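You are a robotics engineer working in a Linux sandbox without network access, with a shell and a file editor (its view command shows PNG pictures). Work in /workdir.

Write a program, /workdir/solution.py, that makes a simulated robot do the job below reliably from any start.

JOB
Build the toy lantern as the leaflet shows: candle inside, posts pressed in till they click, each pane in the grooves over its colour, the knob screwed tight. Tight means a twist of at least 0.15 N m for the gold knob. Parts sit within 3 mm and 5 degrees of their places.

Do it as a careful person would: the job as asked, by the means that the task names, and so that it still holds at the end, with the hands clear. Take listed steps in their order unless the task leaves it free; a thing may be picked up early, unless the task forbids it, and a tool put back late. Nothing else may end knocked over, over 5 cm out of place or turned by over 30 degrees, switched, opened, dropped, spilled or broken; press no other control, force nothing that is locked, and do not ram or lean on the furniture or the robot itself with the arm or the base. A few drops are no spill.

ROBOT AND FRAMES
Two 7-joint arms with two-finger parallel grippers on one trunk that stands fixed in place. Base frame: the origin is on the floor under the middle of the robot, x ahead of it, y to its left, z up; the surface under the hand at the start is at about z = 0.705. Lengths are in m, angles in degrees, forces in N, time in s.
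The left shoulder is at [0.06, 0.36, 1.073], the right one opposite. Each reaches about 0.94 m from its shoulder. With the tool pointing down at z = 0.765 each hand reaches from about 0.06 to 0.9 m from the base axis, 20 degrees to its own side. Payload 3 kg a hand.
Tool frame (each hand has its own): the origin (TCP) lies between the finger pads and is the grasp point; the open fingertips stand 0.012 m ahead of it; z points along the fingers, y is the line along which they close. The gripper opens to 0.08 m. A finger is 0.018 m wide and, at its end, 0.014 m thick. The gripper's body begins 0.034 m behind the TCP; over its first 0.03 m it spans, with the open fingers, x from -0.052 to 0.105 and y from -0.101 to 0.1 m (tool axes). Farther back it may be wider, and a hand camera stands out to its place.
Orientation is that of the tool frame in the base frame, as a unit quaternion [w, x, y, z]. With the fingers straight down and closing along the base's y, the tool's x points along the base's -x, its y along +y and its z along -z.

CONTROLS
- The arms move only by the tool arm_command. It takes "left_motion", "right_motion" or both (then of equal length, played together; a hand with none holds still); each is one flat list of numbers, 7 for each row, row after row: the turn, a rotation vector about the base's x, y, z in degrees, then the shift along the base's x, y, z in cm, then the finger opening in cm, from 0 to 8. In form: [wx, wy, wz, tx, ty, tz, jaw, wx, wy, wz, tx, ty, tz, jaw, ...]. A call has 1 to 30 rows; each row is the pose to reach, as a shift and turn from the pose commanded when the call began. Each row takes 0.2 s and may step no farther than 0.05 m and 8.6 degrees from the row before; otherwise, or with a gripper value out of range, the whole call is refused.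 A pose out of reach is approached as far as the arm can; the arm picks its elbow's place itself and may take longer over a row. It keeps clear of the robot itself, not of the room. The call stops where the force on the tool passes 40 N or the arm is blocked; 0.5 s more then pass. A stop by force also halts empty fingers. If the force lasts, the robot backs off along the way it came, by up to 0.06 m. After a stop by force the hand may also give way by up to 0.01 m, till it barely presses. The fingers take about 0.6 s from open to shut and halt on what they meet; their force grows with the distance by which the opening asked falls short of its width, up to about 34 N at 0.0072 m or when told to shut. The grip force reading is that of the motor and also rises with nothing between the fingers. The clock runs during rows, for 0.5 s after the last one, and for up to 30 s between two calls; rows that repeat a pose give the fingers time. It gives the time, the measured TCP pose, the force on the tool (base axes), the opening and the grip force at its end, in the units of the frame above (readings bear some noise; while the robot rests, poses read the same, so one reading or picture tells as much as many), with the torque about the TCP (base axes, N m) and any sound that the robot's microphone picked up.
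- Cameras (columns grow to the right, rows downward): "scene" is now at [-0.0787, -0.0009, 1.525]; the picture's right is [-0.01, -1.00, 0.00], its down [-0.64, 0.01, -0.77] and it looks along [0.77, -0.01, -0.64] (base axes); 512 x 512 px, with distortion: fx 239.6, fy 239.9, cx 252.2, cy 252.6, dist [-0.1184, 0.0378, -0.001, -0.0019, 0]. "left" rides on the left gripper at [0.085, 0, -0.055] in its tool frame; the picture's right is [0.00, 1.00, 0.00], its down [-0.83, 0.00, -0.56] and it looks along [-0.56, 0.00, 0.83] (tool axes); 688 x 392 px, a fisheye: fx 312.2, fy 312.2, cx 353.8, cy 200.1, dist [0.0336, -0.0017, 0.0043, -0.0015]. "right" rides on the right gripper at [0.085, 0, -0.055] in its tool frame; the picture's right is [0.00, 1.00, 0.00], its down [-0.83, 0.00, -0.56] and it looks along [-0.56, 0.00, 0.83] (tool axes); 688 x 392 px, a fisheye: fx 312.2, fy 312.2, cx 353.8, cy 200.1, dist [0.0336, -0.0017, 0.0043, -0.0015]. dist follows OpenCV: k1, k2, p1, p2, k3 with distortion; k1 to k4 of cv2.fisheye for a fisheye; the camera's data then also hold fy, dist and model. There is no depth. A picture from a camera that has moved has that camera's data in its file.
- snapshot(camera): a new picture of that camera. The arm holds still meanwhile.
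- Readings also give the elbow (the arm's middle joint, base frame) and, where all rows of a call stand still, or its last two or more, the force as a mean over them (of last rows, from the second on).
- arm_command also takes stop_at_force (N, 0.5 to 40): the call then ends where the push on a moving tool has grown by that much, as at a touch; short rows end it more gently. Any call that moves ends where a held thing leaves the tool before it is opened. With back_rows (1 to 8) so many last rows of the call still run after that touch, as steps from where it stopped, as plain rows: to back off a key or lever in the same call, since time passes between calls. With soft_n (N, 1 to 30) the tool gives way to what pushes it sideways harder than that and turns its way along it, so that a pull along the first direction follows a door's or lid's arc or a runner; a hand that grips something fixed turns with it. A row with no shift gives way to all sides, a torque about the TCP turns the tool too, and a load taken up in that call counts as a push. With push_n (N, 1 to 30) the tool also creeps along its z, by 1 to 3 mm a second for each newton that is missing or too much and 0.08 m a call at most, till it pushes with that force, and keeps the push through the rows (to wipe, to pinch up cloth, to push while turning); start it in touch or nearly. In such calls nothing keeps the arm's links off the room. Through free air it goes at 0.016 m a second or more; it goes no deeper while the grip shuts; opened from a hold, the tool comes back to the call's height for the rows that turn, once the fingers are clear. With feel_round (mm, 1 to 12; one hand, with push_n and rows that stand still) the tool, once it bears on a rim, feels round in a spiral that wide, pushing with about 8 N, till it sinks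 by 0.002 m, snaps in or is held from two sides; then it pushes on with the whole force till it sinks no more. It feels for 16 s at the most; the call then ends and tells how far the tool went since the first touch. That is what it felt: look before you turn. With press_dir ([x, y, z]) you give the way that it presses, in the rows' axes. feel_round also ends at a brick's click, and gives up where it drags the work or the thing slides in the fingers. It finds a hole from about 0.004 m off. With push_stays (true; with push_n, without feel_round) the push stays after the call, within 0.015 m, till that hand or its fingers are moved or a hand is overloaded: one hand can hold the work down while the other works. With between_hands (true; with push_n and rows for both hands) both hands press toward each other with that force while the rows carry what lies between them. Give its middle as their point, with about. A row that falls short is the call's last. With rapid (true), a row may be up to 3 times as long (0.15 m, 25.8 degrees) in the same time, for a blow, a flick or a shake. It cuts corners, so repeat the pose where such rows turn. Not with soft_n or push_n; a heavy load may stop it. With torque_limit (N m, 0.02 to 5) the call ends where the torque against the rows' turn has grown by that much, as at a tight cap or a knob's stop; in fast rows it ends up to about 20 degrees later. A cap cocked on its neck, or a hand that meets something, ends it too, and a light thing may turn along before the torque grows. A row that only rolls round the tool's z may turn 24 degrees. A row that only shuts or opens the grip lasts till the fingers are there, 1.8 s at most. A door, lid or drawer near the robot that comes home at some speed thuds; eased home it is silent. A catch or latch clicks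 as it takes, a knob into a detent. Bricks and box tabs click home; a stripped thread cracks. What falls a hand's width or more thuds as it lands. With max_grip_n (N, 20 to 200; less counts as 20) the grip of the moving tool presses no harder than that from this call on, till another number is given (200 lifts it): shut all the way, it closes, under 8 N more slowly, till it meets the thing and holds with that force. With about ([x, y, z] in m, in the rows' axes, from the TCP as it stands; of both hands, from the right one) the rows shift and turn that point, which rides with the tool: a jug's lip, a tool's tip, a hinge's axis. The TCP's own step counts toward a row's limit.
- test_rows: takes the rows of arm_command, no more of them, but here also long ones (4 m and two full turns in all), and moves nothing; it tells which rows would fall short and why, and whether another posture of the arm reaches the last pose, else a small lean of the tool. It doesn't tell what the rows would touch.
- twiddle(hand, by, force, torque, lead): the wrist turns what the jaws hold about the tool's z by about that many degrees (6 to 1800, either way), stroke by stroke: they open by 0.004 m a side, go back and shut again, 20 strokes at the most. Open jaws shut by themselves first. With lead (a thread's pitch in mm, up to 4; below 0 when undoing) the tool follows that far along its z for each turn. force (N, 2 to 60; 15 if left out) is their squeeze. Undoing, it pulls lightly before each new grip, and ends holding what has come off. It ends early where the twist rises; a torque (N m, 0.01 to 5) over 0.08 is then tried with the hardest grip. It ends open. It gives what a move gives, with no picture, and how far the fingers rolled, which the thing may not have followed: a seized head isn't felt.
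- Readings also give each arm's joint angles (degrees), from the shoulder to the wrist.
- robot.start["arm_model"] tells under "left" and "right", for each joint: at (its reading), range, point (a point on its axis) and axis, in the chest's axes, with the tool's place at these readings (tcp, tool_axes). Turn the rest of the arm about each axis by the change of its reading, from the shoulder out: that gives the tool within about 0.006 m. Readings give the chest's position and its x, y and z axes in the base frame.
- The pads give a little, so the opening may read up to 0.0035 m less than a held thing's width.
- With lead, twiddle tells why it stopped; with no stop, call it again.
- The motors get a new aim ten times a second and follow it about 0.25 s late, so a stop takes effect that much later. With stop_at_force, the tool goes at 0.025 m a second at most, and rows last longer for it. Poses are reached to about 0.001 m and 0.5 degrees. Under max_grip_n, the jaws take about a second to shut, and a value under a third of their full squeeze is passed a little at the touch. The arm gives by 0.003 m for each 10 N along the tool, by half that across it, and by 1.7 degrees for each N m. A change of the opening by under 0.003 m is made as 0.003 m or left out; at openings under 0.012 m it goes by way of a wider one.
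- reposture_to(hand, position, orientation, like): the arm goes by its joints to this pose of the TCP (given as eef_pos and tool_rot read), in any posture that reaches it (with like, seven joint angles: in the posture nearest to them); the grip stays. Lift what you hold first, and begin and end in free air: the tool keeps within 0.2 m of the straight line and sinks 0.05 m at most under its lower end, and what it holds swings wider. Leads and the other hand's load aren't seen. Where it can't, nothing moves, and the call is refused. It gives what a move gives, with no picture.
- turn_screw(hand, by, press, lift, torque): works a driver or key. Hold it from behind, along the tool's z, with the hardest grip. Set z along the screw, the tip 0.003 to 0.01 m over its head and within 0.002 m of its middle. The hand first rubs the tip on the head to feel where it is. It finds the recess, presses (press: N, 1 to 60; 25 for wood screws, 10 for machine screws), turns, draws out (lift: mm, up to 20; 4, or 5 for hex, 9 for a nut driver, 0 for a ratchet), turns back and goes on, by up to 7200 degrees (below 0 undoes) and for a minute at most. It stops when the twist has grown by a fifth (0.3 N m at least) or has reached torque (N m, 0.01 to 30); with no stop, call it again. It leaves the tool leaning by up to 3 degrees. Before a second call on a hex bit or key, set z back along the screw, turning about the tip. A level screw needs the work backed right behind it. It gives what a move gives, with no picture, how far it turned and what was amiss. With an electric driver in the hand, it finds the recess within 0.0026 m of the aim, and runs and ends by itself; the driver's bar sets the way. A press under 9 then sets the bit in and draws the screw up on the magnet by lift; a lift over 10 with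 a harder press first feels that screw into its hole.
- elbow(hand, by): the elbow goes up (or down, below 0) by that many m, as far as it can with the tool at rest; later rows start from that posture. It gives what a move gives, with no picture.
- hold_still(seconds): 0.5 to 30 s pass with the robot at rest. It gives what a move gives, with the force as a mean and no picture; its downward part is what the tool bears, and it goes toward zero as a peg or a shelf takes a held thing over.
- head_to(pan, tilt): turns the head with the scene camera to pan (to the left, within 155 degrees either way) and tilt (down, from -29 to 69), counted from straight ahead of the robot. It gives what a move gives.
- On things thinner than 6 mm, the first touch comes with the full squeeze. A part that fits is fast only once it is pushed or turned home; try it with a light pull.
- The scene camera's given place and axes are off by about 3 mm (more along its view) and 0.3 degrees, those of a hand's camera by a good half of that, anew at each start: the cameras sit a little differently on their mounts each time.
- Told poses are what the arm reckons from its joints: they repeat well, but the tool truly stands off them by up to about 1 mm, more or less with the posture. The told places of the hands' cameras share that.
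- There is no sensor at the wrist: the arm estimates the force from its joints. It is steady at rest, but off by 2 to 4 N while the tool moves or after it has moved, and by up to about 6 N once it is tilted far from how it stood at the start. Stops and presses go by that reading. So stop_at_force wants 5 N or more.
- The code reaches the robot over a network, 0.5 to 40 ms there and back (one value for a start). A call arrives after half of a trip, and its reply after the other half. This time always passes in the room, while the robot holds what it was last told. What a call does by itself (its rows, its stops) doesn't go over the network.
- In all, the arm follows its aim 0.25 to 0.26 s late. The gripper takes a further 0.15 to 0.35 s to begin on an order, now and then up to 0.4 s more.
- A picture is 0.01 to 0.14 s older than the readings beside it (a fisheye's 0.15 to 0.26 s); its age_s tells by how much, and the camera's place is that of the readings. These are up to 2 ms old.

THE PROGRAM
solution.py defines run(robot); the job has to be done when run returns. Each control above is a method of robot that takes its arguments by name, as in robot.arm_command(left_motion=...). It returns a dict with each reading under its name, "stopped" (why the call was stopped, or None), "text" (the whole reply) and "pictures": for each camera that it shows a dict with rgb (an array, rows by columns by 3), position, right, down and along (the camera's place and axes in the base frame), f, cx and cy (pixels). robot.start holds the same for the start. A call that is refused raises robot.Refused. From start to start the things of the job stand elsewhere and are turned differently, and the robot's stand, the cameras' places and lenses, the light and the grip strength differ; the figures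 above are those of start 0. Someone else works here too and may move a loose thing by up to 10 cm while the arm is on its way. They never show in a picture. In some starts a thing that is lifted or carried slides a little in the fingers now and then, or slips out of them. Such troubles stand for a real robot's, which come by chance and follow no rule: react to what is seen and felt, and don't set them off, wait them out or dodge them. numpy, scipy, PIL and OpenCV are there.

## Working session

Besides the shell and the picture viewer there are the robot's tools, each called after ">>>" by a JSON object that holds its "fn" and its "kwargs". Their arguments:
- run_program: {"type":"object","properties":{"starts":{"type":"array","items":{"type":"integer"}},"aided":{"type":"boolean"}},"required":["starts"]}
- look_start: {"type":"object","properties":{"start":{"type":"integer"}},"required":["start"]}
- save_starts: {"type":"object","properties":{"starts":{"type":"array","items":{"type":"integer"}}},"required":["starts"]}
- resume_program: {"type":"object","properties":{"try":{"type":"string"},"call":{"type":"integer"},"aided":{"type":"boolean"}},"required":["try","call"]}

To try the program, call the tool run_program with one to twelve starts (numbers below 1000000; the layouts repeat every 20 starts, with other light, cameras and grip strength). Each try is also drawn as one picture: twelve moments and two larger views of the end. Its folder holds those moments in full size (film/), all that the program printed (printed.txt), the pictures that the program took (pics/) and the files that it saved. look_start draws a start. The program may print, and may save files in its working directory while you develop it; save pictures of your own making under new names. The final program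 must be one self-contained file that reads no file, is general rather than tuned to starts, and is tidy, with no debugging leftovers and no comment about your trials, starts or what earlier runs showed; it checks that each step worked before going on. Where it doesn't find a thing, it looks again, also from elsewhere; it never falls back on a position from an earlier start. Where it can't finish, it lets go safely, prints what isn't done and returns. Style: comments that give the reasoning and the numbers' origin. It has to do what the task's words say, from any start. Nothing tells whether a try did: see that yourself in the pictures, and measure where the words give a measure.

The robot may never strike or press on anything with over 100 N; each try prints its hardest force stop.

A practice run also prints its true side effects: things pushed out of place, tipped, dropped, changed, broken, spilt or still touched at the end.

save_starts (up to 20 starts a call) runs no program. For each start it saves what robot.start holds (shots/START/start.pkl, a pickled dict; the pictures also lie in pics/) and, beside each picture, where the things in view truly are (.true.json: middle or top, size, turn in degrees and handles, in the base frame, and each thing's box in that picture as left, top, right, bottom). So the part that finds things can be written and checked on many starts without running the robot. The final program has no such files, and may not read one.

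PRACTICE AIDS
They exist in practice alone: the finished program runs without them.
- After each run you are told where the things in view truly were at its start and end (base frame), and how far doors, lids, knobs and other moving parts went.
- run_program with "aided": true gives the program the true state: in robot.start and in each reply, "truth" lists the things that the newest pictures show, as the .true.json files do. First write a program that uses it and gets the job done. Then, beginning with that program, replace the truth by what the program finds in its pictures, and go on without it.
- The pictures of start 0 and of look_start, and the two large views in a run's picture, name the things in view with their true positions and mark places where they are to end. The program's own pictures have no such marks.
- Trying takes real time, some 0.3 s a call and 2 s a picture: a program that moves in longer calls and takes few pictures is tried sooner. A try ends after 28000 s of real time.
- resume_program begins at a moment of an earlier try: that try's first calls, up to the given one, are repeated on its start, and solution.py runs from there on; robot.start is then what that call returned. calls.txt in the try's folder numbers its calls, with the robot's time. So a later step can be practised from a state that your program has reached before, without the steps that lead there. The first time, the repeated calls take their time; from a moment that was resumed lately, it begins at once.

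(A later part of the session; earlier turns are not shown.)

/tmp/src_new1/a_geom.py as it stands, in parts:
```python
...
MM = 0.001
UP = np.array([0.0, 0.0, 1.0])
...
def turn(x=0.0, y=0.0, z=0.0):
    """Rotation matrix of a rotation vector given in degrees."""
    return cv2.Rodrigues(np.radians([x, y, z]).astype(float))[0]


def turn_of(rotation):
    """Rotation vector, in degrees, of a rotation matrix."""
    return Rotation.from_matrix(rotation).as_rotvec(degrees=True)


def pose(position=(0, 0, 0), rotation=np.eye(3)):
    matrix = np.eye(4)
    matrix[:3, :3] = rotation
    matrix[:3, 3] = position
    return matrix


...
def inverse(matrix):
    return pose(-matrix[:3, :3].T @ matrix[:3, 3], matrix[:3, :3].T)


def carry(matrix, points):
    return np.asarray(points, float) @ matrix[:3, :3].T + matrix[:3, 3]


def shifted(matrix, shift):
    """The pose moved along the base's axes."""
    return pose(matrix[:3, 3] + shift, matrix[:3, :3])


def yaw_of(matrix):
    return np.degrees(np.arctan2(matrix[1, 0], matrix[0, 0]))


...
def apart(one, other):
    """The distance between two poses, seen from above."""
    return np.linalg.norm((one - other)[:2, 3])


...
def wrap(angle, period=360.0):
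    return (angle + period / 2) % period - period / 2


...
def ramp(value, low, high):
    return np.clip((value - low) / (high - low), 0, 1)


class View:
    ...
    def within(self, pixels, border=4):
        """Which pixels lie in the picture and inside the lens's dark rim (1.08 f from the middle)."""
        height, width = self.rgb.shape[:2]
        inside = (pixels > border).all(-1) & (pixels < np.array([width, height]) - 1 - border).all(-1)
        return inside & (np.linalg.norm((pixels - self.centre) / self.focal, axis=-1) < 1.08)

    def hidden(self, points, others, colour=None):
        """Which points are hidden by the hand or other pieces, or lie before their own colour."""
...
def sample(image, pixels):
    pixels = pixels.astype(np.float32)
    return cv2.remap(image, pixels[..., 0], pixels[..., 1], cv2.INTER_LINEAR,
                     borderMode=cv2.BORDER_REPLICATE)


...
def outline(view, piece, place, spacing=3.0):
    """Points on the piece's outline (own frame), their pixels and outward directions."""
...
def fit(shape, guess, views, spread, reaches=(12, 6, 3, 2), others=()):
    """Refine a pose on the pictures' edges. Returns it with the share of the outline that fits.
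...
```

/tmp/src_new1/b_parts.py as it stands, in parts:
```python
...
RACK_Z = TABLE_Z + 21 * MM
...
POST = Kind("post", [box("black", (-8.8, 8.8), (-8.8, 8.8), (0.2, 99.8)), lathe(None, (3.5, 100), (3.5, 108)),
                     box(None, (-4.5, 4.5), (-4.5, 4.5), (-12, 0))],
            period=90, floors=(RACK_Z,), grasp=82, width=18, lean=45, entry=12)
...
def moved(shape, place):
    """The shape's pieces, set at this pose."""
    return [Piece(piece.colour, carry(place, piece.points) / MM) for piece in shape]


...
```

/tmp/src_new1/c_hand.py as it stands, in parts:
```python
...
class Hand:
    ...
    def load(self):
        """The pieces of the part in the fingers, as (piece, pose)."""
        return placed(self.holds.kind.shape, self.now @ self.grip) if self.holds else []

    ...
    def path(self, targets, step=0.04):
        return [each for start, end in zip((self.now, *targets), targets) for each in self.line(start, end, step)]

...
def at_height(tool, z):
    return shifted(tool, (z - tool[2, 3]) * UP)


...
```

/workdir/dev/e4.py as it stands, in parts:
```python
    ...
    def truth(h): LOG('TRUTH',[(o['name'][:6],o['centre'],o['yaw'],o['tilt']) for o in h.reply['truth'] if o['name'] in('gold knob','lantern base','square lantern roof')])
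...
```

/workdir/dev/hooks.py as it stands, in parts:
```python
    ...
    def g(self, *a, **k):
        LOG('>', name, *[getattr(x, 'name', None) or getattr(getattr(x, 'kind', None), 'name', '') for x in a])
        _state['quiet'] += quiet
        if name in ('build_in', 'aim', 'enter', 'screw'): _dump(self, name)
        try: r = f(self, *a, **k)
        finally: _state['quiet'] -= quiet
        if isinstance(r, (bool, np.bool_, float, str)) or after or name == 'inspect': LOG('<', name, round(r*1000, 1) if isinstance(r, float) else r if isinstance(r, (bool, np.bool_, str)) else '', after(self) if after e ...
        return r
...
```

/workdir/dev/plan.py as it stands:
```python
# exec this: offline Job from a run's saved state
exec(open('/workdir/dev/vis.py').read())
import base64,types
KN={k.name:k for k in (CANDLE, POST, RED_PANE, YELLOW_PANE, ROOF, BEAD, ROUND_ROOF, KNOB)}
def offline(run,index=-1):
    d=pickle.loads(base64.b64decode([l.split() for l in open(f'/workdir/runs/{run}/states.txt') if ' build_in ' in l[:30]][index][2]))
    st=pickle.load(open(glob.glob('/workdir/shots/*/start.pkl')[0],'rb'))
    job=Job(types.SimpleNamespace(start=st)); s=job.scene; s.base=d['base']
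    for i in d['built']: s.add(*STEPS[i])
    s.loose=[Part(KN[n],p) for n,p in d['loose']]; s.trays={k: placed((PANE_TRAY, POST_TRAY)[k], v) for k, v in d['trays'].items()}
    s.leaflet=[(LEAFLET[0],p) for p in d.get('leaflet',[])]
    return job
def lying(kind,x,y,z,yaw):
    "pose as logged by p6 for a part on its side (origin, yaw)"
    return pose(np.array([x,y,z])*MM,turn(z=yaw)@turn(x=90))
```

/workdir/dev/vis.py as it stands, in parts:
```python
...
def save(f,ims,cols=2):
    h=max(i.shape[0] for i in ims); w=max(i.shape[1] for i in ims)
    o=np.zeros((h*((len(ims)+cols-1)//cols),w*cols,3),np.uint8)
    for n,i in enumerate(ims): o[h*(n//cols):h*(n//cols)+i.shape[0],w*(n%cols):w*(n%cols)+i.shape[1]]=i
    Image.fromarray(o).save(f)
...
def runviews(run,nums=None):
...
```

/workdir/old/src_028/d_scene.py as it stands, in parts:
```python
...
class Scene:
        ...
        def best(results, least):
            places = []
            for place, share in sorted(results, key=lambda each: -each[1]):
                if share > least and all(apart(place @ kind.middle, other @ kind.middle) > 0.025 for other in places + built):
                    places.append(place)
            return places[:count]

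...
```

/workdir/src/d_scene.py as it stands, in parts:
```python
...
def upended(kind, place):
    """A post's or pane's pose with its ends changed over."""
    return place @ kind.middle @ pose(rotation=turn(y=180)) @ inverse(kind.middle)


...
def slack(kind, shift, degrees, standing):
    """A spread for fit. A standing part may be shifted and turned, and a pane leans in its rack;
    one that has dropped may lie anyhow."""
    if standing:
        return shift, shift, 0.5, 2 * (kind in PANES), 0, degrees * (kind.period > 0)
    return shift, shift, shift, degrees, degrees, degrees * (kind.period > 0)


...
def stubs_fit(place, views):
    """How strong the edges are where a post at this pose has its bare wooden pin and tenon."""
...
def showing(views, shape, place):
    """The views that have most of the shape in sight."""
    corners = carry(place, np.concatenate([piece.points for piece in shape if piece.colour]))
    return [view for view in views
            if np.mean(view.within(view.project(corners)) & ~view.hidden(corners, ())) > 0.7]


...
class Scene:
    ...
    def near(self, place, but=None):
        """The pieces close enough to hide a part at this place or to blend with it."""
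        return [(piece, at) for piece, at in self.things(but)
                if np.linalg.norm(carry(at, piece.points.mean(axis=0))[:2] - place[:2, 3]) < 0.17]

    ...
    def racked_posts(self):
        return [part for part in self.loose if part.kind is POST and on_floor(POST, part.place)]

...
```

```bash
cd /workdir; awk '/> build_in/{n++} {a[n]=a[n] "\n" $0} END{print a[n]}' runs/052_start547/log.txt | grep -E '^(> (sight|drag|grip|fetch)|< (sight|grip|find_parts)|   (refine|NOREACH))' | sed -E 's/ (red pane|yellow pane)\[[^]]*\]//g' | cut -c1-260 | sed -n 22,60p; cat runs/052_start547/printed.txt | uniq -c
```

```text
   refine post [98] [508.9 70.6 755.9 1.7 10.0 85.7] d [10.7 37.1 1.8 10.1 -2.8 1.0] 0.68
   refine post [98, 99] [507.8 61.8 718.9 0.0 0.0 88.5] d [-9.5 -36.3 6.1 -10.1 2.8 -1.5] 0.44
   refine post [99, 100] [507.8 62.0 718.8 0.0 0.0 88.3] d [0.1 -0.1 -0.1 0.0 -0.1 0.0] 0.61
< sight True 
< find_parts True post[399.6 60.6 718.3 0.0 0.0 89.9]FALLENFALLEN square roof[432.6 -453.4 710.1 0.0 0.0 0.1] bead[388.4 153.8 709.7 0.0 0.0 0.0] round roof[353.9 -200.9 704.8 0.0 0.0 0.0] knob[370.1 -12.1 704.7 0.0 0.0 0.0] trays 2
> drag_clear post 
> sight left post
   refine post [109] [388.7 73.2 758.1 0.9 6.6 86.9] d [12.6 39.7 -10.9 6.6 -3.0 0.5] 0.87
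   refine post [109, 110] [395.1 69.7 744.2 1.2 7.9 85.5] d [-3.2 -13.0 8.1 1.4 -1.4 0.2] 0.66
   refine post [110, 111] [396.3 69.2 741.8 1.2 8.2 85.0] d [-0.5 -2.1 1.6 0.2 -0.5 -0.0] 0.81
< sight True 
< find_parts True post[399.3 62.0 717.7 0.0 0.0 88.6]FALLEN square roof[432.3 -453.3 710.4 0.0 0.0 0.2] bead[388.2 153.1 709.4 0.0 0.0 0.0] round roof[353.9 -200.8 704.9 0.0 0.0 0.0] knob[370.3 -11.9 704.6 0.0 0.0 0.0] trays 2
> drag_clear post 
> sight left post
   refine post [120] [389.0 72.8 757.3 0.9 6.3 87.0] d [10.5 39.6 -10.5 6.3 -1.5 0.6] 0.86
   refine post [120, 121] [395.5 69.5 743.4 1.3 8.1 85.1] d [-3.1 -13.1 8.1 1.8 -1.9 0.2] 0.66
   refine post [121, 122] [396.3 68.8 741.6 1.0 7.9 85.1] d [-0.6 -1.7 1.1 -0.2 -0.0 -0.3] 0.84
< sight True 
< find_parts True post[400.2 61.0 717.9 0.0 0.0 88.8]FALLEN square roof[434.5 -455.8 705.4 0.0 0.0 0.2] bead[388.9 153.1 709.6 0.0 0.0 0.0] round roof[354.5 -200.6 704.1 0.0 0.0 0.0] knob[371.0 -11.8 704.7 0.0 0.0 0.0] trays 2
> drag_clear post 
> sight left post
   refine post [131] [388.5 73.4 759.0 1.0 6.7 86.8] d [12.1 41.1 -12.0 6.8 -1.9 0.7] 0.86
   refine post [131, 132] [394.9 69.8 745.2 1.2 8.7 85.1] d [-3.4 -12.9 8.2 2.0 -1.6 0.0] 0.64
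   refine post [132, 133] [396.2 68.7 741.8 1.4 8.0 85.1] d [-1.0 -3.1 1.8 -0.6 -0.0 0.2] 0.80
< sight True 
< find_parts True post[400.4 61.6 717.9 0.0 0.0 88.6]FALLEN square roof[433.3 -453.9 709.7 0.0 0.0 0.1] bead[388.4 153.3 709.6 0.0 0.0 0.0] round roof[354.5 -200.9 704.5 0.0 0.0 0.0] knob[370.9 -11.7 704.6 0.0 0.0 0.0] trays 2
> drag_clear post 
> sight left post
   refine post [142] [388.2 73.4 758.6 1.0 6.3 86.8] d [11.5 40.7 -12.4 6.3 -1.7 0.7] 0.84
   refine post [142, 143] [395.2 69.9 744.4 1.4 8.9 85.2] d [-3.3 -13.3 8.7 2.6 -1.7 0.1] 0.62
   refine post [143, 144] [396.3 69.3 742.7 1.1 9.4 84.6] d [-0.5 -1.6 1.4 0.5 -0.7 -0.3] 0.85
< sight True 
< find_parts True post[399.6 62.0 717.7 0.0 0.0 88.3]FALLEN square roof[433.0 -453.4 710.2 0.0 0.0 0.2] bead[388.4 153.4 709.6 0.0 0.0 0.0] round roof[354.4 -200.9 704.5 0.0 0.0 0.0] knob[370.5 -11.9 704.5 0.0 0.0 0.0] trays 2
> drag_clear post 
> sight left post
   refine post [153] [388.3 73.3 758.4 1.1 6.5 86.8] d [10.9 40.7 -11.6 6.5 -1.5 0.7] 0.86
   refine post [153, 154] [395.6 69.8 744.6 1.0 8.4 85.5] d [-3.3 -12.9 8.9 1.9 -1.3 -0.2] 0.65
   refine post [154, 155] [396.1 69.1 741.7 1.2 7.6 85.3] d [-0.7 -2.7 1.0 -0.7 -0.2 0.2] 0.82
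< sight True 
      1 Looking for the candle again.
      1 The post slipped out of the fingers.
      1 The post is not seen in its place: looking for it.
      1 The post slipped out of the fingers.
      1 The post is not seen in its place: looking for it.
      1 The post slipped out of the fingers.
      1 The post is not seen in its place: looking for it.
      1 There is no room to grip the post: it is drawn clear.
      1 Looking for the post again.
      1 There is no room to grip the post: it is drawn clear.
      1 Looking for the post again.
      1 There is no room to grip the post: it is drawn clear.
      1 Looking for the post again.
      1 There is no room to grip the post: it is drawn clear.
      1 Looking for the post again.
      1 There is no room to grip the post: it is drawn clear.
      1 Looking for the post again.
      1 There is no room to grip the post: it is drawn clear.
      1 Looking for the post again.
      1 There is no room to grip the post: it is drawn clear.
      1 Looking for the post again.
      1 There is no room to grip the post: it is drawn clear.
      2 Looking for the post again.
      1 There is no room to grip the post: it is drawn clear.
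      1 Looking for the post again.
      1 There is no room to grip the post: it is drawn clear.
      1 Looking for the post again.
      1 There is no room to grip the post: it is drawn clear.
      1 Looking for the post again.
      1 Not finished: no post could be found and picked up. Not built in: post, red pane, red pane, yellow pane, yellow pane, square roof, bead, round roof, knob.
```

```bash
cd /workdir; awk '/> build_in/{n++} {a[n]=a[n] "\n" $0} END{print a[n]}' runs/052_start548/log.txt | awk '/> survey/{s=1} /< find_parts/{s=0} !s' | sed -E 's/ (red pane|yellow pane|square roof|bead|round roof|knob)\[.*//; s/ E [0-9]+ J.*//' | grep -v -E '^   fit|^> (look|find|surv)' | cut -c1-210 | head -90
```

```text
> build_in post 
> fetch post 
> drag_clear post 
> sight left post
    c190 t274 l [651.7 194.9 882.2 0.1 0.1 -65.1] F 1.9 0.2 -0.5 Tz -0.06 w 1.9    G 0.0
   refine post [45] [648.7 245.4 718.8 0.0 0.0 2.1] d [-0.1 0.3 -0.5 0.0 -0.1 0.0] 0.73
    c193 t275 l [650.7 195.5 882.0 -0.2 0.2 -30.1] F 1.2 1.0 -0.3 Tz -0.17 w 1.9    G 0.1
    c194 t279 l [651.0 195.7 808.1 -0.2 0.2 -30.2] F 0.5 0.0 0.3 Tz 0.05 w 1.9    G 0.1
    c195 t282 l [650.0 195.1 755.0 -0.2 0.2 -30.1] F 1.3 -0.9 0.1 Tz -0.04 w 1.9    G 0.0
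   refine post [45, 46] [648.6 245.1 718.8 0.0 0.0 2.2] d [-0.1 0.0 0.3 0.0 0.1 0.0] 0.83
< sight True 
    c197 t287 l [650.6 195.5 740.3 0.1 0.1 -29.8] F 0.2 0.6 1.4 Tz -0.04 w 1.9 row 10 (left hand): TOUCH   G 0.0
    c198 t288 l [650.7 195.5 740.3 0.1 -0.0 -29.8] F -2.6 1.7 8.2 Tz -0.07 w 1.9    G 0.3
    c199 t289 l [645.8 197.6 740.6 0.1 -0.3 -29.8] F 3.4 -3.4 6.5 Tz -0.06 w 1.9    G 0.1
    c200 t290 l [638.4 201.7 740.5 0.1 -0.1 -29.8] F 1.7 -1.9 4.4 Tz -0.16 w 1.9    G 0.2
    c201 t291 l [637.4 203.1 751.5 0.1 0.1 -29.8] F 0.5 0.3 -0.6 Tz -0.22 w 1.9    G 0.1
< find_parts True post[636.0 249.3 722.3 82.6 29.4 -4.0]FALLEN
> drag_clear post 
> sight left post
    c229 t348 l [636.2 199.6 881.4 0.0 0.3 -64.9] F 0.1 0.0 0.4 Tz -0.1 w 3.0    G 0.0
   refine post [55] [633.9 257.3 740.5 88.1 39.0 4.1] d [-14.5 12.0 -6.7 5.3 6.0 0.5] 0.70
    c232 t350 l [634.6 207.3 882.2 0.1 0.2 -29.7] F -0.6 1.0 0.7 Tz -0.05 w 3.0    G 0.1
    c233 t352 l [634.0 207.1 822.9 0.3 0.2 -30.0] F 0.2 0.5 1.2 Tz 0.03 w 3.0    G 0.0
    c234 t355 l [634.3 207.8 780.0 -0.2 -0.2 -30.0] F -1.2 -0.4 0.6 Tz -0.03 w 3.0    G 0.1
   refine post [55, 56] [635.6 251.2 718.1 0.0 0.0 2.2] d [16.3 -14.7 7.7 -4.4 -1.4 43.3] 0.62
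    c237 t356 l [637.7 201.5 780.5 0.3 0.3 -29.9] F -0.7 1.0 -0.6 Tz -0.1 w 3.0    G 0.0
    c238 t359 l [637.9 201.0 754.0 -0.3 -0.2 -30.0] F 0.3 1.0 -1.9 Tz -0.01 w 3.0    G 0.0
   refine post [56, 57] [635.2 251.3 718.5 0.0 0.0 2.2] d [-0.4 0.5 -0.1 0.0 -0.0 0.0] 0.94
< sight True 
    c240 t363 l [637.5 201.6 740.1 -0.2 0.3 -30.0] F -0.8 -0.5 1.4 Tz -0.01 w 3.0 row 9 (left hand): TOUCH   G 0.2
    c241 t364 l [637.6 201.6 740.0 -0.1 0.1 -30.0] F -3.4 -0.1 7.9 Tz -0.02 w 3.0    G 0.1
    c242 t365 l [638.3 209.8 740.0 -0.2 0.1 -30.3] F -0.3 -2.2 6.7 Tz -0.14 w 2.6    G 0.0
    c243 t366 l [638.7 219.1 740.0 -0.2 0.1 -30.3] F 1.3 -2.6 7.8 Tz -0.13 w 2.6    G 0.0
    c244 t368 l [638.8 230.0 740.1 -0.3 -0.1 -30.1] F 1.6 -4.1 6.8 Tz -0.12 w 2.6    G 0.0
    c245 t369 l [638.9 239.7 740.1 -0.2 0.1 -30.1] F -1.7 -4.7 7.0 Tz -0.09 w 2.6    G 0.0
    c246 t370 l [638.7 250.2 740.0 -0.2 0.1 -30.1] F -0.5 -3.0 6.2 Tz 0.01 w 2.6    G 0.0
    c247 t372 l [638.7 260.1 740.1 -0.2 0.1 -30.1] F -0.3 -6.1 7.8 Tz -0.02 w 2.6    G 0.1
    c248 t373 l [637.3 261.7 749.5 -0.2 0.2 -30.0] F 0.2 -0.3 -1.3 Tz -0.14 w 3.0    G 0.1
< find_parts True post[636.7 307.1 719.0 0.0 0.0 2.6]FALLEN
> drag_clear post 
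> sight left post
    c278 t432 l [639.0 257.8 882.2 0.2 0.0 -64.9] F -0.6 0.1 -0.1 Tz -0.01 w 2.2    G 0.0
   refine post [66] [627.2 315.4 790.3 27.3 3.4 3.6] d [-9.1 71.3 -8.7 27.4 0.1 -1.7] 0.63
    c281 t434 l [629.0 271.7 882.4 -0.4 -0.1 -29.9] F -0.7 0.0 -0.8 Tz -0.03 w 2.2    G 0.0
    c282 t437 l [629.2 270.8 826.6 0.2 -0.2 -30.1] F -0.5 -0.2 -0.7 Tz -0.03 w 2.2    G 0.0
   refine post [66, 67] [626.7 306.3 794.2 34.7 4.1 4.6] d [-1.2 7.6 6.2 7.4 1.1 -0.2] 0.29
< sight False 
< find_parts True post[637.8 306.9 718.6 0.0 0.0 1.9]FALLEN
> drag_clear post 
> sight left post
    c313 t496 l [640.0 257.5 882.0 -0.1 -0.1 -65.2] F -0.4 -0.2 2.1 Tz -0.11 w 2.6    G 0.1
   refine post [76] [627.7 317.2 786.4 24.6 3.2 3.1] d [-9.7 67.8 -10.7 24.8 0.4 -1.9] 0.63
    c316 t497 l [629.2 271.2 882.1 -0.1 0.1 -29.7] F 0.7 -1.1 0.5 Tz -0.04 w 2.6    G 0.1
    c317 t501 l [629.5 272.7 822.4 0.0 0.1 -29.9] F 0.3 0.0 0.2 Tz 0.03 w 2.6    G 0.1
   refine post [76, 77] [636.9 307.6 718.3 0.0 0.0 2.3] d [11.0 -57.3 37.6 -24.7 -0.8 2.1] 0.55
    c320 t502 l [639.5 258.4 822.5 0.1 0.2 -30.4] F -1.5 1.9 0.7 Tz -0.03 w 2.6    G 0.0
    c321 t506 l [638.7 257.0 754.4 0.1 -0.1 -30.1] F 0.1 0.7 0.0 Tz 0.04 w 2.6    G 0.1
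   refine post [77, 78] [636.6 307.7 718.5 0.0 0.0 2.3] d [-0.3 0.2 -0.1 0.0 0.0 0.0] 0.89
< sight True 
    c323 t510 l [639.2 257.9 739.9 0.1 -0.1 -30.1] F -0.2 -0.8 0.5 Tz -0.01 w 2.6 row 10 (left hand): TOUCH   G 0.0
    c324 t511 l [639.2 257.9 739.9 0.1 -0.1 -30.1] F -2.5 -0.9 7.2 Tz -0.02 w 2.6    G 0.2
    c325 t512 l [639.8 252.5 740.1 0.1 -0.1 -30.0] F 0.3 2.2 6.5 Tz -0.08 w 2.2    G 0.1
    c326 t514 l [639.6 244.5 740.2 0.2 -0.2 -30.1] F 0.5 2.4 7.5 Tz -0.05 w 2.2    G 0.0
    c327 t515 l [639.5 243.5 751.6 0.1 -0.0 -29.5] F -0.3 0.5 0.2 Tz -0.05 w 2.6    G 0.0
< find_parts True post[637.6 293.4 718.7 0.0 0.0 2.2]FALLEN
> drag_clear post 
> sight left post
    c355 t571 l [639.8 244.1 881.6 0.4 0.0 -65.0] F -0.1 1.0 1.5 Tz -0.06 w 2.6    G 0.1
   refine post [87] [627.8 303.6 786.5 24.5 3.4 3.1] d [-9.4 67.8 -10.6 24.6 -0.1 -2.1] 0.58
    c358 t573 l [630.3 257.7 881.7 -0.1 0.0 -29.9] F -1.1 -0.5 -0.2 Tz -0.09 w 2.6    G 0.0
    c359 t576 l [629.6 259.4 822.7 -0.1 0.1 -30.1] F 0.4 1.1 0.3 Tz 0.02 w 2.6    G 0.1
   refine post [87, 88] [626.5 299.2 797.8 31.3 3.9 4.1] d [-2.0 12.0 -0.7 6.9 1.2 -0.0] 0.28
< sight False 
< find_parts True post[637.5 188.6 725.0 -85.9 25.8 -177.5]FALLEN
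> drag_clear post 
> sight left post
    c390 t635 l [636.4 238.4 882.3 -0.2 -0.1 -65.2] F -0.1 0.9 0.6 Tz -0.08 w 2.6    G 0.0
   refine post [97] [634.1 195.1 742.4 -95.4 42.8 169.7] d [13.0 11.7 7.0 9.6 -10.4 -0.9] 0.76
    c393 t637 l [635.8 244.1 882.7 -0.2 0.2 -29.8] F 0.7 -0.2 0.4 Tz -0.13 w 2.6    G 0.1
    c394 t640 l [635.5 244.0 824.8 0.4 0.2 -29.9] F 1.4 1.1 1.9 Tz 0.0 w 2.6    G 0.1
    c395 t643 l [635.1 243.6 781.4 -0.1 -0.1 -30.0] F 1.1 0.5 1.3 Tz 0.02 w 2.6    G 0.1
   refine post [97, 98] [641.5 194.3 718.1 -0.0 -0.0 -177.8] d [-20.3 -14.6 4.7 -7.9 10.1 -37.7] 0.68
    c398 t644 l [638.9 244.0 781.6 -0.1 0.4 -30.0] F 0.8 -0.6 1.6 Tz 0.04 w 2.6    G 0.0
    c399 t646 l [639.6 244.5 753.8 -0.2 -0.2 -29.9] F -0.3 0.0 -0.7 Tz 0.02 w 2.6    G 0.0
   refine post [98, 99] [641.0 194.3 718.5 -0.0 -0.0 -177.8] d [0.4 0.4 -0.1 0.0 0.0 0.0] 0.92
< sight True 
    c401 t650 l [639.7 244.0 740.3 0.3 -0.1 -30.0] F -0.4 -0.5 0.5 Tz -0.03 w 2.6 row 9 (left hand): TOUCH   G 0.0
    c402 t652 l [639.8 244.0 740.1 0.2 -0.1 -30.0] F -2.8 -0.6 7.6 Tz -0.08 w 3.0    G 0.1
    c403 t653 l [640.4 253.2 739.9 0.1 -0.1 -30.0] F -0.3 -2.0 6.9 Tz 0.01 w 3.0    G 1.1
```

```bash
cd /workdir; head -c 600 runs/052_start548/truth.txt; echo; cat dev/t51.py; ls dev; head -3 runs/052_start548/views.txt
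```

```text
[-1, [["lantern base", [0.603, -0.046, 0.72], 29.0, 0], ["toy candle", [0.513, 0.317, 0.734], 29.0, 0], ["red picture pane", [0.632, -0.26, 0.759], -90.0, 2], ["yellow picture pane", [0.572, -0.26, 0.759], -90.0, 2], ["yellow picture pane", [0.452, -0.26, 0.759], -90.0, 2], ["red picture pane", [0.512, -0.26, 0.759], -90.0, 2], ["square lantern roof", [0.484, -0.402, 0.758], -90.0, 0], ["green lantern bead", [0.451, -0.047, 0.713], -166.0, 0], ["round lantern roof", [0.62, -0.395, 0.724], -90.0, 0], ["lantern post", [0.605, 0.33, 0.774], -90.0, 0], ["lantern post", [0.605, 0.27, 0.774], -90.0,
# regression set for re-surveys: python3 dev/t51.py OUT [filter]
import os
exec(open('/workdir/dev/vis.py').read().replace('/workdir/src/',os.environ.get('SRC','/workdir/src')+'/'))
import time,base64,re
TN={'candle':'toy candle','post':'lantern post','red pane':'red picture pane','yellow pane':'yellow picture pane','square roof':'square lantern roof','bead':'green lantern bead','round roof':'round lantern roof','knob':'gold knob'}
KN={k.name:k for k in (CANDLE, POST, RED_PANE, YELLOW_PANE, ROOF, BEAD, ROUND_ROOF, KNOB)}
def cases(d):
    views=[json.loads(l) for l in open(d+'/views.txt')]
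    if len(views[0])==4:
        cs=[int(m[1]) for m in map(re.compile(r'    c(\d+) ').match,open(d+'/log.txt')) if m]
        gaps=sorted(set(range(1,max(cs)+2))-set(cs))
        views=[v+[g] for v,g in zip(views,gaps)]
    truth=[json.loads(l) for l in open(d+'/truth.txt')]
    states=[(int(l.split()[0]),pickle.loads(base64.b64decode(l.split()[2]))) for l in open(d+'/states.txt')]
    call=0; start=None; out=[]; began=False
    for l in open(d+'/log.txt'):
        m=re.match(r'    c(\d+) ',l)
        if m: call=int(m[1])
        if l.startswith('> build_in'): began=True
        if l.startswith('> survey'): start=call
        if l.startswith('> find_parts') and began and len(views[0])>4:
            ns=[v[0] for v in views if start<v[4]<=call+1]
            T={}
            for c,t in truth:
                if start+2<c<=call+1:
                    for o in t:
                        if o[0] in TN.values() and o[1][2]>.6:
                            for k in [k for k in T if k[0]==o[0] and np.linalg.norm(np.subtract(k[1],o[1]))<.004]: del T[k]
                            T[(o[0],tuple(o[1]))]=o
            st=[s for c,s in states if c<=start][-1]
            out.append((ns,list(T.values()),st))
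    return views,out
def first_scene(d,views):
    M={v[1]:v[3] for v in views}
    fv=list(runviews(d,range(1,9)).values()); [v.set_mount(np.array(M[views[i][1]])) for i,v in enumerate(fv)]
    sc=Scene(); sc.find_lantern(fv); sc.find_parts(fv); sc.remember(fv); return sc
if __name__=='__main__':
  tot=np.zeros(3,int); ims=[]
  for d in [d for a in sys.argv[1:] for d in sorted(glob.glob(f'/workdir/runs/{a}*'))]:
    if not os.path.exists(d+'/truth.txt') or '> begin' not in open(d+'/log.txt').read(): continue
    views,cs=cases(d); s0=None; seen={}
    for ns,T,st in cs:
        if len(ns)<4: continue
        built=range(st['built']) if isinstance(st['built'],int) else st['built']
        key=(len(built),tuple(sorted((o[0],round(o[1][0],2),round(o[1][1],2)) for o in T if o[3]>10)))
        seen[key]=seen.get(key,0)+1
        if seen[key]>2 or not key[1] and (seen[key]>1 or os.environ.get('FALLEN')): continue
        s0=s0 or first_scene(d,views)
        sc=Scene(); sc.first_views,sc.first_parts,sc.trays,sc.base=s0.first_views,s0.first_parts,s0.trays,st['base']
        for i in built: sc.add(*STEPS[i])
        sc.loose=[Part(KN[n],p) for n,p in st['loose']]
        V=list(runviews(d,ns).values()); t0=time.time(); ok=sc.find_lantern(V); sc.find_parts(V); dt=time.time()-t0
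        T=list(T)
        for k,p in sc.built:
            c=carry(sc.base@p,(k.points.min(0)+k.points.max(0))/2)
            c_=[(np.linalg.norm(np.array(o[1])-c),i) for i,o in enumerate(T) if o[0]==TN[k.name]]
            if c_ and min(c_)[0]<.02: T.pop(min(c_)[1])
        msg=[]
        for p in sc.loose:
            pts=p.kind.points; c=carry(p.place,(pts.min(0)+pts.max(0))/2)
            c_=[(np.linalg.norm(np.array(o[1])-c),i) for i,o in enumerate(T) if o[0]==TN[p.kind.name]]
            e,k=min(c_) if c_ else (9,None)
            o=T.pop(k) if e<.02 else None
            tl=tilt_of(p.place)
            if o is None: msg.append(f'FALSE {p.kind.name} {np.round(c*1000)} tilt {tl:.0f}'); tot[1]+=1
            elif e>.008 or min(abs(o[3]-tl),abs(180-o[3]-tl))>10: msg.append(f'POOR {p.kind.name} {np.round(c*1000)} err {e*1000:.0f} tilt {tl:.0f}/{o[3]}'); tot[1]+=0
            elif o[3]>10: tot[0]+=1
        for o in T:
            if any(k.name==[n for n in TN if TN[n]==o[0]][0] for k,_ in sc.todo): msg.append(f'MISSED {o[0]} {o[1]} tilt {o[3]}'); tot[2]+=1
        if msg: print(os.path.basename(d),f'v{ns[0]}-{ns[-1]} built {len(built)} {dt:.0f}s',' | '.join(msg),flush=True)
  print('fallen found, false, missed',tot)
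brief.py
build.sh
cam.py
crop.py
e1.py
e10.py
e11.py
e2.py
e20.py
e3.py
e4.py
e5.py
e6.py
e7.py
e8.py
e9.py
endcheck.py
gripdata.py
hooks.py
knobtruth.py
lasttruth.py
lib0.py
mont.py
moves.py
none.py
plan.py
r.py
resume.py
show.py
showfit.py
story.py
t1.py
t10.py
t11.py
t12.py
t13.py
t14.py
t15.py
t16.py
t17.py
t18.py
t19.py
t2.py
t20.py
t21.py
t22.py
t23.py
t24.py
t25.py
t26.py
t27.py
t28.py
t3.py
t30.py
t31.py
t32.py
t33.py
t34.py
t35.py
t4.py
t40.py
t41.py
t42.py
t43.py
t44.py
t45.py
t46.py
t47.py
t48.py
t49.py
t5.py
t50.py
t51.py
t52.py
t53.py
t6.py
t7.py
t8.py
t9.py
tr.py
vis.py
x1.py
x2.py
x5.py
[1, "right", 0.0799, [0.0, 0.0, 0.0, 0.0, 0.0, 0.0], 5]
[2, "right", 0.0799, [0.0, 0.0, 0.0, 0.0, 0.0, 0.0], 8]
[3, "right", 0.0799, [0.0, 0.0, 0.0, 0.0, 0.0, 0.0], 11]
```

```bash
cd /workdir; cat > dev/t54.py <<'E'
# builds /tmp/lying.pkl: (run, view number, view, true pose) for posts lying flat
exec(open('/workdir/dev/vis.py').read())
out=[]
for d in sorted(glob.glob('/workdir/runs/0[2-5]*')):
    if not os.path.exists(d+'/truth.txt') or not os.path.exists(d+'/views.txt'): continue
    views=[json.loads(l) for l in open(d+'/views.txt')]
    if not views or len(views[0])<5: continue
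    T=[json.loads(l) for l in open(d+'/truth.txt')]
    groups={}
    for v in views:
        t=[x for c,x in T if c<=v[4]+1][-1]
        for o in t:
            if o[0]=='lantern post' and o[3]==90 and o[1][2]<.74:
                groups.setdefault((tuple(o[1]),o[2]),[]).append(v[0])
    for (c,yaw),ns in list(groups.items())[:5]:
        V=runviews(d,ns[:12]); best=None
        for dy in (0,90,180,270):
            P=pose(c,turn(z=yaw+dy)@turn(x=90))@pose(-48*MM*UP)
            seen=showing(list(V.values()),POST.shape,P)
            if not seen: continue
            s=fit(POST.shape,P,seen,(.3,.3,.3,.1,.3,.1),(3,))[1]+1e-4*stubs_fit(P,seen)
            if best is None or s>best[0]: best=s,P,dy
        if best is None: continue
        P=best[1]; seen=[(n,v) for n,v in V.items() if showing([v],POST.shape,P)]
        print(os.path.basename(d),c,yaw,best[2],round(best[0],2),len(seen))
        out.append((os.path.basename(d),P,[n for n,v in seen]))
pickle.dump(out,open('/workdir/dev/lying.pkl','wb'))
E
python3 dev/t54.py
```

```text
052_start540 (0.489, 0.064, 0.714) -102.0 0 0.97 8
052_start541 (0.664, 0.054, 0.719) 3.0 0 0.14 7
052_start541 (0.664, 0.054, 0.719) -9.0 0 0.29 4
052_start541 (0.664, 0.054, 0.719) -30.0 0 0.11 1
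052_start541 (0.664, 0.054, 0.719) -20.0 0 0.19 1
052_start541 (0.651, 0.079, 0.719) -13.0 0 0.93 8
052_start543 (0.549, 0.313, 0.719) 169.0 0 0.73 8
052_start543 (0.546, 0.327, 0.719) 169.0 0 0.66 7
052_start543 (0.545, 0.327, 0.719) 169.0 0 0.76 1
052_start543 (0.542, 0.34, 0.719) 169.0 0 0.66 11
052_start543 (0.542, 0.326, 0.719) 169.0 0 0.64 8
052_start544 (0.593, 0.274, 0.719) 0.0 0 0.04 8
052_start544 (0.593, 0.274, 0.719) -16.0 180 0.12 3
052_start544 (0.591, 0.275, 0.719) 40.0 270 0.19 6
052_start544 (0.591, 0.275, 0.719) 43.0 270 0.15 5
052_start547 (0.556, 0.06, 0.719) -91.0 180 0.47 11
052_start547 (0.556, 0.061, 0.719) -91.0 180 0.49 1
052_start547 (0.448, 0.061, 0.719) -91.0 180 0.59 7
052_start548 (0.65, 0.197, 0.719) -114.0 270 0.11 8
052_start548 (0.65, 0.197, 0.719) -111.0 90 0.11 1
052_start548 (0.65, 0.197, 0.719) 171.0 180 0.12 1
052_start548 (0.638, 0.203, 0.719) 178.0 180 0.32 9
052_start548 (0.638, 0.203, 0.719) -178.0 180 0.38 1
052_start549 (0.546, 0.258, 0.735) 13.0 180 0.79 9
```

```bash
cd /workdir; cat > dev/t54.py <<'E'
# builds dev/lying.pkl: (run, true pose, view numbers) for posts lying flat
exec(open('/workdir/dev/vis.py').read())
import re
out=[]
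for d in sorted(glob.glob('/workdir/runs/0[2-5]*')):
    if not os.path.exists(d+'/truth.txt') or not os.path.exists(d+'/views.txt'): continue
    views=[json.loads(l) for l in open(d+'/views.txt')]
    if not views: continue
    if len(views[0])==4:
        cs=[int(m[1]) for m in map(re.compile(r'    c(\d+) ').match,open(d+'/log.txt')) if m]
        views=[v+[g] for v,g in zip(views,sorted(set(range(1,max(cs)+2))-set(cs)))]
    if len(views[0])<5: continue
    T=[json.loads(l) for l in open(d+'/truth.txt')]
    groups={}
    for v in views:
        t=[x for c,x in T if c<=v[4]+1][-1]
        for o in t:
            if o[0]=='lantern post' and len(o)>3 and o[3]==90 and .7<o[1][2]<.74:
                k=next((k for k in groups if np.linalg.norm(np.subtract(k,o[1]))<.0015),tuple(o[1]))
                groups.setdefault(k,[]).append(v[0])
    for c,ns in [g for g in groups.items() if len(g[1])>3][:4]:
        V=runviews(d,ns[:12]); best=None
        for yaw in range(0,180,12):
            P=pose(c,turn(z=yaw)@turn(x=90))
            shape=moved(POST.shape,pose(-48*MM*UP))
            seen=showing(list(V.values()),shape,P)
            if not seen: continue
            P,s=fit(shape[:1],P,seen[:4],(.3,0,2,0,8,0),(8,4,2))
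            if best is None or s>best[0]: best=s,P@pose(-48*MM*UP),seen
        if best is None: continue
        P=max(best[1],upended(POST,best[1]),key=lambda e:stubs_fit(e,best[2]))
        P=shifted(P,np.array(c)-carry(P,48*MM*UP))
        seen=[n for n,v in V.items() if showing([v],POST.shape,P)]
        print(os.path.basename(d),c,round(best[0],2),len(seen),flush=True)
        out.append((os.path.basename(d),P,seen))
pickle.dump(out,open('/workdir/dev/lying.pkl','wb'))
E
python3 dev/t54.py
```

```text
022_start103 (0.663, 0.466, 0.714) 0.69 6
025_start202 (0.56, 0.29, 0.719) 0.48 2
025_start204 (0.567, -0.002, 0.714) 0.75 4
025_start208 (0.617, -0.148, 0.714) 0.06 2
025_start208 (0.618, -0.15, 0.714) 0.06 7
027_start228 (0.516, 0.205, 0.719) 0.96 7
031_start243 (0.42, 0.393, 0.719) 0.9 6
031_start243 (0.653, 0.158, 0.714) 0.81 9
031_start243 (0.639, 0.132, 0.714) 0.92 9
031_start243 (0.625, 0.107, 0.714) 0.83 9
031_start246 (0.585, 0.453, 0.719) 0.88 7
031_start246 (0.562, 0.439, 0.719) 0.97 7
031_start252 (0.757, 0.205, 0.719) 0.81 10
031_start252 (0.754, 0.193, 0.719) 0.8 9
031_start252 (0.752, 0.185, 0.719) 0.78 8
031_start252 (0.75, 0.175, 0.719) 0.79 7
052_start540 (0.489, 0.064, 0.714) 0.93 8
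052_start541 (0.664, 0.054, 0.719) 0.72 9
052_start541 (0.651, 0.079, 0.719) 0.89 9
052_start541 (0.64, 0.069, 0.719) 0.89 11
052_start543 (0.549, 0.313, 0.719) 0.64 8
052_start543 (0.546, 0.327, 0.719) 0.62 8
052_start543 (0.542, 0.34, 0.719) 0.69 11
052_start543 (0.542, 0.326, 0.719) 0.66 8
052_start544 (0.593, 0.274, 0.719) 0.9 10
052_start544 (0.591, 0.275, 0.719) 0.77 10
052_start547 (0.556, 0.06, 0.719) 0.53 11
052_start547 (0.448, 0.061, 0.719) 0.58 8
052_start548 (0.65, 0.197, 0.719) 0.51 8
052_start548 (0.638, 0.203, 0.719) 0.64 10
052_start548 (0.639, 0.259, 0.719) 0.69 10
052_start548 (0.639, 0.246, 0.719) 0.69 9
052_start549 (0.546, 0.258, 0.735) 0.8 9
```

```bash
cd /workdir; cat > /tmp/a.py <<'E'
exec(open('/workdir/dev/vis.py').read())
import matplotlib; matplotlib.use('Agg'); import matplotlib.pyplot as plt
D=[d for d in pickle.load(open('dev/lying.pkl','rb')) if '208' not in d[0] and '202' not in d[0]]
X=[];Y=[]
for run,P,ns in D:
    for n,v in runviews(run,ns).items():
        pts,px,nm=outline(v,POST.shape[0],P,2)
        keep=v.within(px,8)&~v.hidden(carry(P,pts),[(p,P) for p in POST.shape[1:]],'black')
        logs=np.log(cv2.GaussianBlur(v.rgb,(0,0),.7)); light=logs.max(2); around=cv2.morphologyEx(light,cv2.MORPH_CLOSE,np.ones((61,61)))
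        F=np.dstack([around-light,logs[...,0]-logs[...,1],logs[...,1]-logs[...,2],light])
        for off,y in ((-3,1),(3,0)):
            if keep.any(): f=sample(F,(px+off*nm)[keep][None])[0]; X.append(f); Y.append(np.full(len(f),y))
X=np.concatenate(X);Y=np.concatenate(Y); np.savez('/tmp/xy.npz',X=X,Y=Y)
fig,ax=plt.subplots(1,3,figsize=(15,5))
for a,(i,j) in zip(ax,((0,2),(0,1),(3,2))):
    for y,c in ((0,'orange'),(1,'b')): a.plot(X[Y==y,i][::3],X[Y==y,j][::3],'.',ms=1,c=c,alpha=.5)
    a.set_xlabel(['dark','rg','gb','light'][i]); a.set_ylabel(['dark','rg','gb','light'][j]); a.set_ylim(-.6,1.2)
plt.savefig('/tmp/c.png',dpi=90)
E
python3 /tmp/a.py
```

```text
Traceback (most recent call last):
  File "/tmp/a.py", line 2, in <module>
    import matplotlib; matplotlib.use('Agg'); import matplotlib.pyplot as plt
    ^^^^^^^^^^^^^^^^^
ModuleNotFoundError: No module named 'matplotlib'
```

View /tmp/c.png

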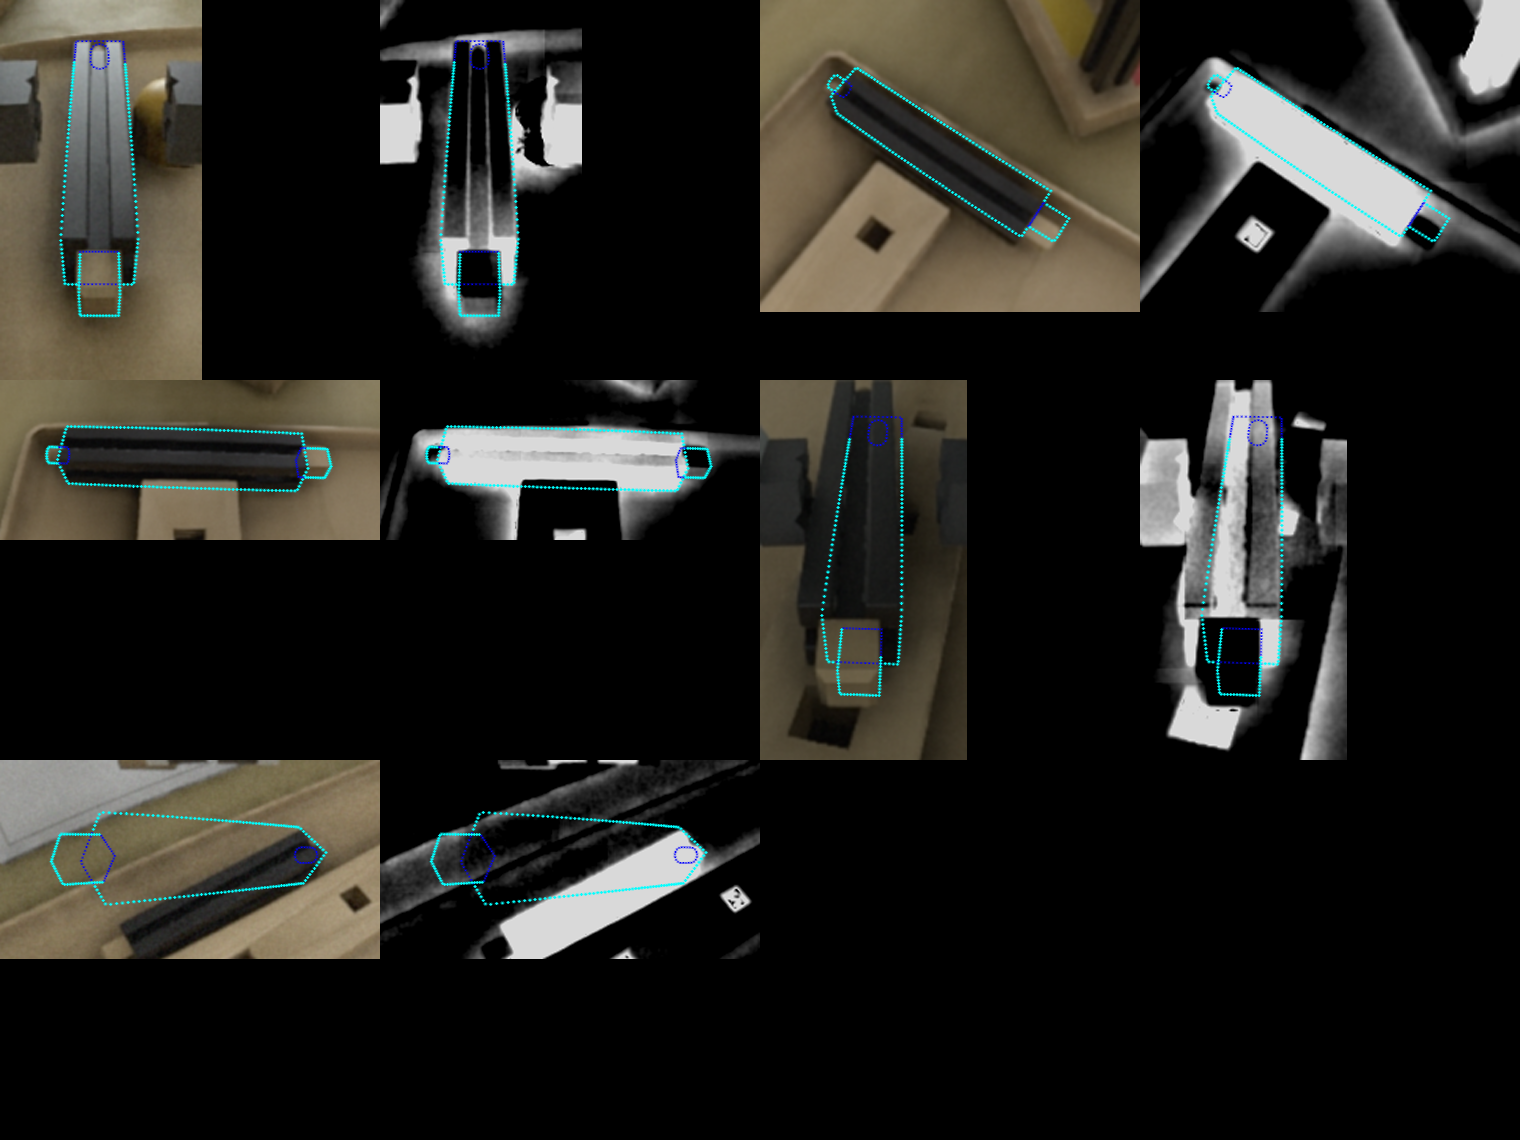

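```bash
cd /workdir; python3 - <<'E'
s=open('/tmp/a.py').read()
s=s.replace("import matplotlib; matplotlib.use('Agg'); import matplotlib.pyplot as plt\n","")
s=s[:s.index('fig,ax')]
s=s.replace("for run,P,ns in D:\n","for run,P,ns in D:\n    try: trays=sum(offline(run).scene.trays.values(),[])\n    except Exception as e: continue\n").replace("vis.py","plan.py").replace("for p in POST.shape[1:]]","for p in POST.shape[1:]]+trays")
s+='''
ims=[]
for (i,j),(a,b) in zip(((0,2),(0,1)),((0,2.5),(0,2.5))):
    im=np.zeros((450,500,3),np.float32)
    for y,c in ((0,0),(1,2)):
        H=np.histogram2d(X[Y==y,j],X[Y==y,i],(150,125),((-.5,1),(a,b)))[0][::-1]
        im[...,c]=cv2.resize(np.log1p(H)/np.log1p(H.max())*255,(500,450),interpolation=0)
    im[...,1]=im[...,2]*.6; im[::75]=90; im[:,::100]=90
    ims.append(im.astype(np.uint8))
save('/tmp/c.png',ims,2)
'''
open('/tmp/a.py','w').write(s)
E
python3 /tmp/a.py
```

```text
(no output)
```

View /tmp/c.png

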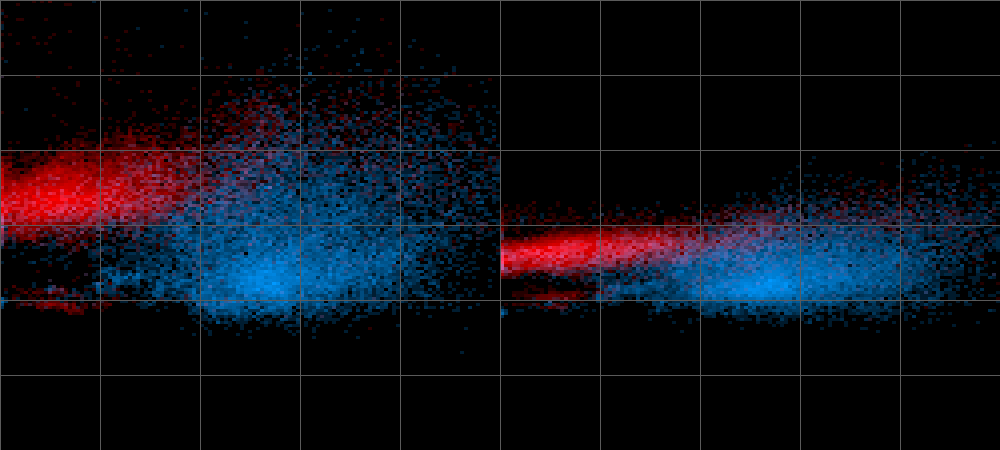

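```bash
cd /workdir; cat > dev/t55.py <<'E'
# compare black masks on lying and standing posts
exec(open('/workdir/dev/plan.py').read())
MASKS={'old':lambda d,rg,gb:ramp(d,.2,1.1)*ramp(np.hypot(rg,gb),1,.75),
       'A':lambda d,rg,gb:ramp(d-2*gb,-.5,1.0)*ramp(np.hypot(rg,gb),1,.75),
       'B':lambda d,rg,gb:ramp(d-gb,-.15,1.1)*ramp(np.hypot(rg,gb),1,.75),
       'C':lambda d,rg,gb:ramp(d-2*gb,-.6,.7)*ramp(np.hypot(rg,gb),1,.75)}
def setmask(V,name):
    for v in V:
        if not hasattr(v,'F'):
            logs=np.log(cv2.GaussianBlur(v.rgb,(0,0),.7)); light=logs.max(2)
            v.F=cv2.morphologyEx(light,cv2.MORPH_CLOSE,np.ones((61,61)))-light,logs[...,0]-logs[...,1],logs[...,1]-logs[...,2]
        v.masks['black']=MASKS[name](*v.F).astype(np.float32)
R={k:[] for k in MASKS}
for run,P,ns in [d for d in pickle.load(open('dev/lying.pkl','rb')) if d[0][:3]>'026']:
    trays=sum(offline(run).scene.trays.values(),[]); V=list(runviews(run,ns).values()); S=[v for v in V if v.eye[2]>1.03]
    if len(S)<2: continue
    for k in MASKS:
        setmask(V,k)
        Q,s=fit(POST.shape,P,S,(8,0,8,0,8,0),others=trays); Fr,sf=fit(POST.shape,P,S,(8,8,8,8,8,1),(16,12,6,3,2),trays)
        e=(inverse(P)@Q@POST.middle)[:3,3]*1e3-[0,0,50]; ef=(inverse(P)@Fr@POST.middle)[:3,3]*1e3-[0,0,50]
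        R[k].append([s,sf,abs(e[0]),abs(e[2]),abs(ef[1]),np.linalg.norm(turn_of((inverse(P)@Fr)[:3,:3])),min(fit(POST.shape,P,[v],(1,1,1,1,1,1),(3,2),trays)[1] for v in V)])
print('lying: share flat, free, err across, along, free height, free turn, worst single share')
for k in MASKS: print(k,np.mean(R[k],0).round(2),np.min(R[k],0)[[0,6]].round(2),np.max(R[k],0)[2:6].round(1))
R={k:[] for k in MASKS}
for run in [os.path.basename(d) for d in sorted(glob.glob('/workdir/runs/046*')+glob.glob('/workdir/runs/044*'))]:
    F=[json.loads(l) for l in open(f'/workdir/runs/{run}/fits.txt')]
    F=[f for f in F if f[0]=='sight' and abs(f[3][2][3]-.726)<.003 and f[4]>.5]
    V=runviews(run,[f[1][0] for f in F]); job=offline(run,0); posts=job.scene.racked_posts()
    for f in F:
        P=np.array(f[3]); v=V[f[1][0]]; me=min(posts,key=lambda p:apart(p.place,P)); others=job.scene.near(P,but=me)
        for k in MASKS:
            setmask([v],k); Q,s=fit(POST.shape,at_height(P,RACK_Z),[v],slack(POST,8,12,True),others=others)
            R[k].append([s,apart(Q,P)*1e3,abs(wrap(yaw_of(Q)-yaw_of(me.place),90))])
print('standing: share, shift from old, yaw err vs row',len(R['old']))
for k in MASKS: print(k,np.mean(R[k],0).round(2),np.percentile(R[k],(0,5),0)[:,0].round(2),np.percentile(R[k],(95,100),0)[:,1:].round(2).tolist())
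E
time python3 dev/t55.py
```

```text
lying: share flat, free, err across, along, free height, free turn, worst single share
old [0.79 0.8  0.52 0.62 0.87 1.02 0.59] [0.47 0.  ] [1.5 4.  4.2 6.1]
A [0.86 0.87 0.51 0.63 0.64 0.89 0.68] [0.67 0.  ] [1.5 4.2 2.6 1.9]
B [0.85 0.86 0.5  0.63 0.7  0.9  0.67] [0.6 0. ] [1.4 4.2 2.6 2.4]
C [0.84 0.85 0.51 0.63 0.83 1.1  0.66] [0.62 0.  ] [1.4 4.1 5.7 7.9]
standing: share, shift from old, yaw err vs row 158
old [0.96 0.09 0.38] [0.86 0.91] [[0.31, 0.86], [0.91, 2.24]]
A [0.9  0.11 0.37] [0.72 0.79] [[0.32, 0.85], [0.95, 1.12]]
B [0.97 0.1  0.38] [0.87 0.92] [[0.29, 0.84], [0.79, 2.18]]
C [0.93 0.1  0.37] [0.79 0.85] [[0.28, 0.86], [0.91, 1.15]]
real	0m35.607s
user	0m34.896s
sys	0m0.236s
```

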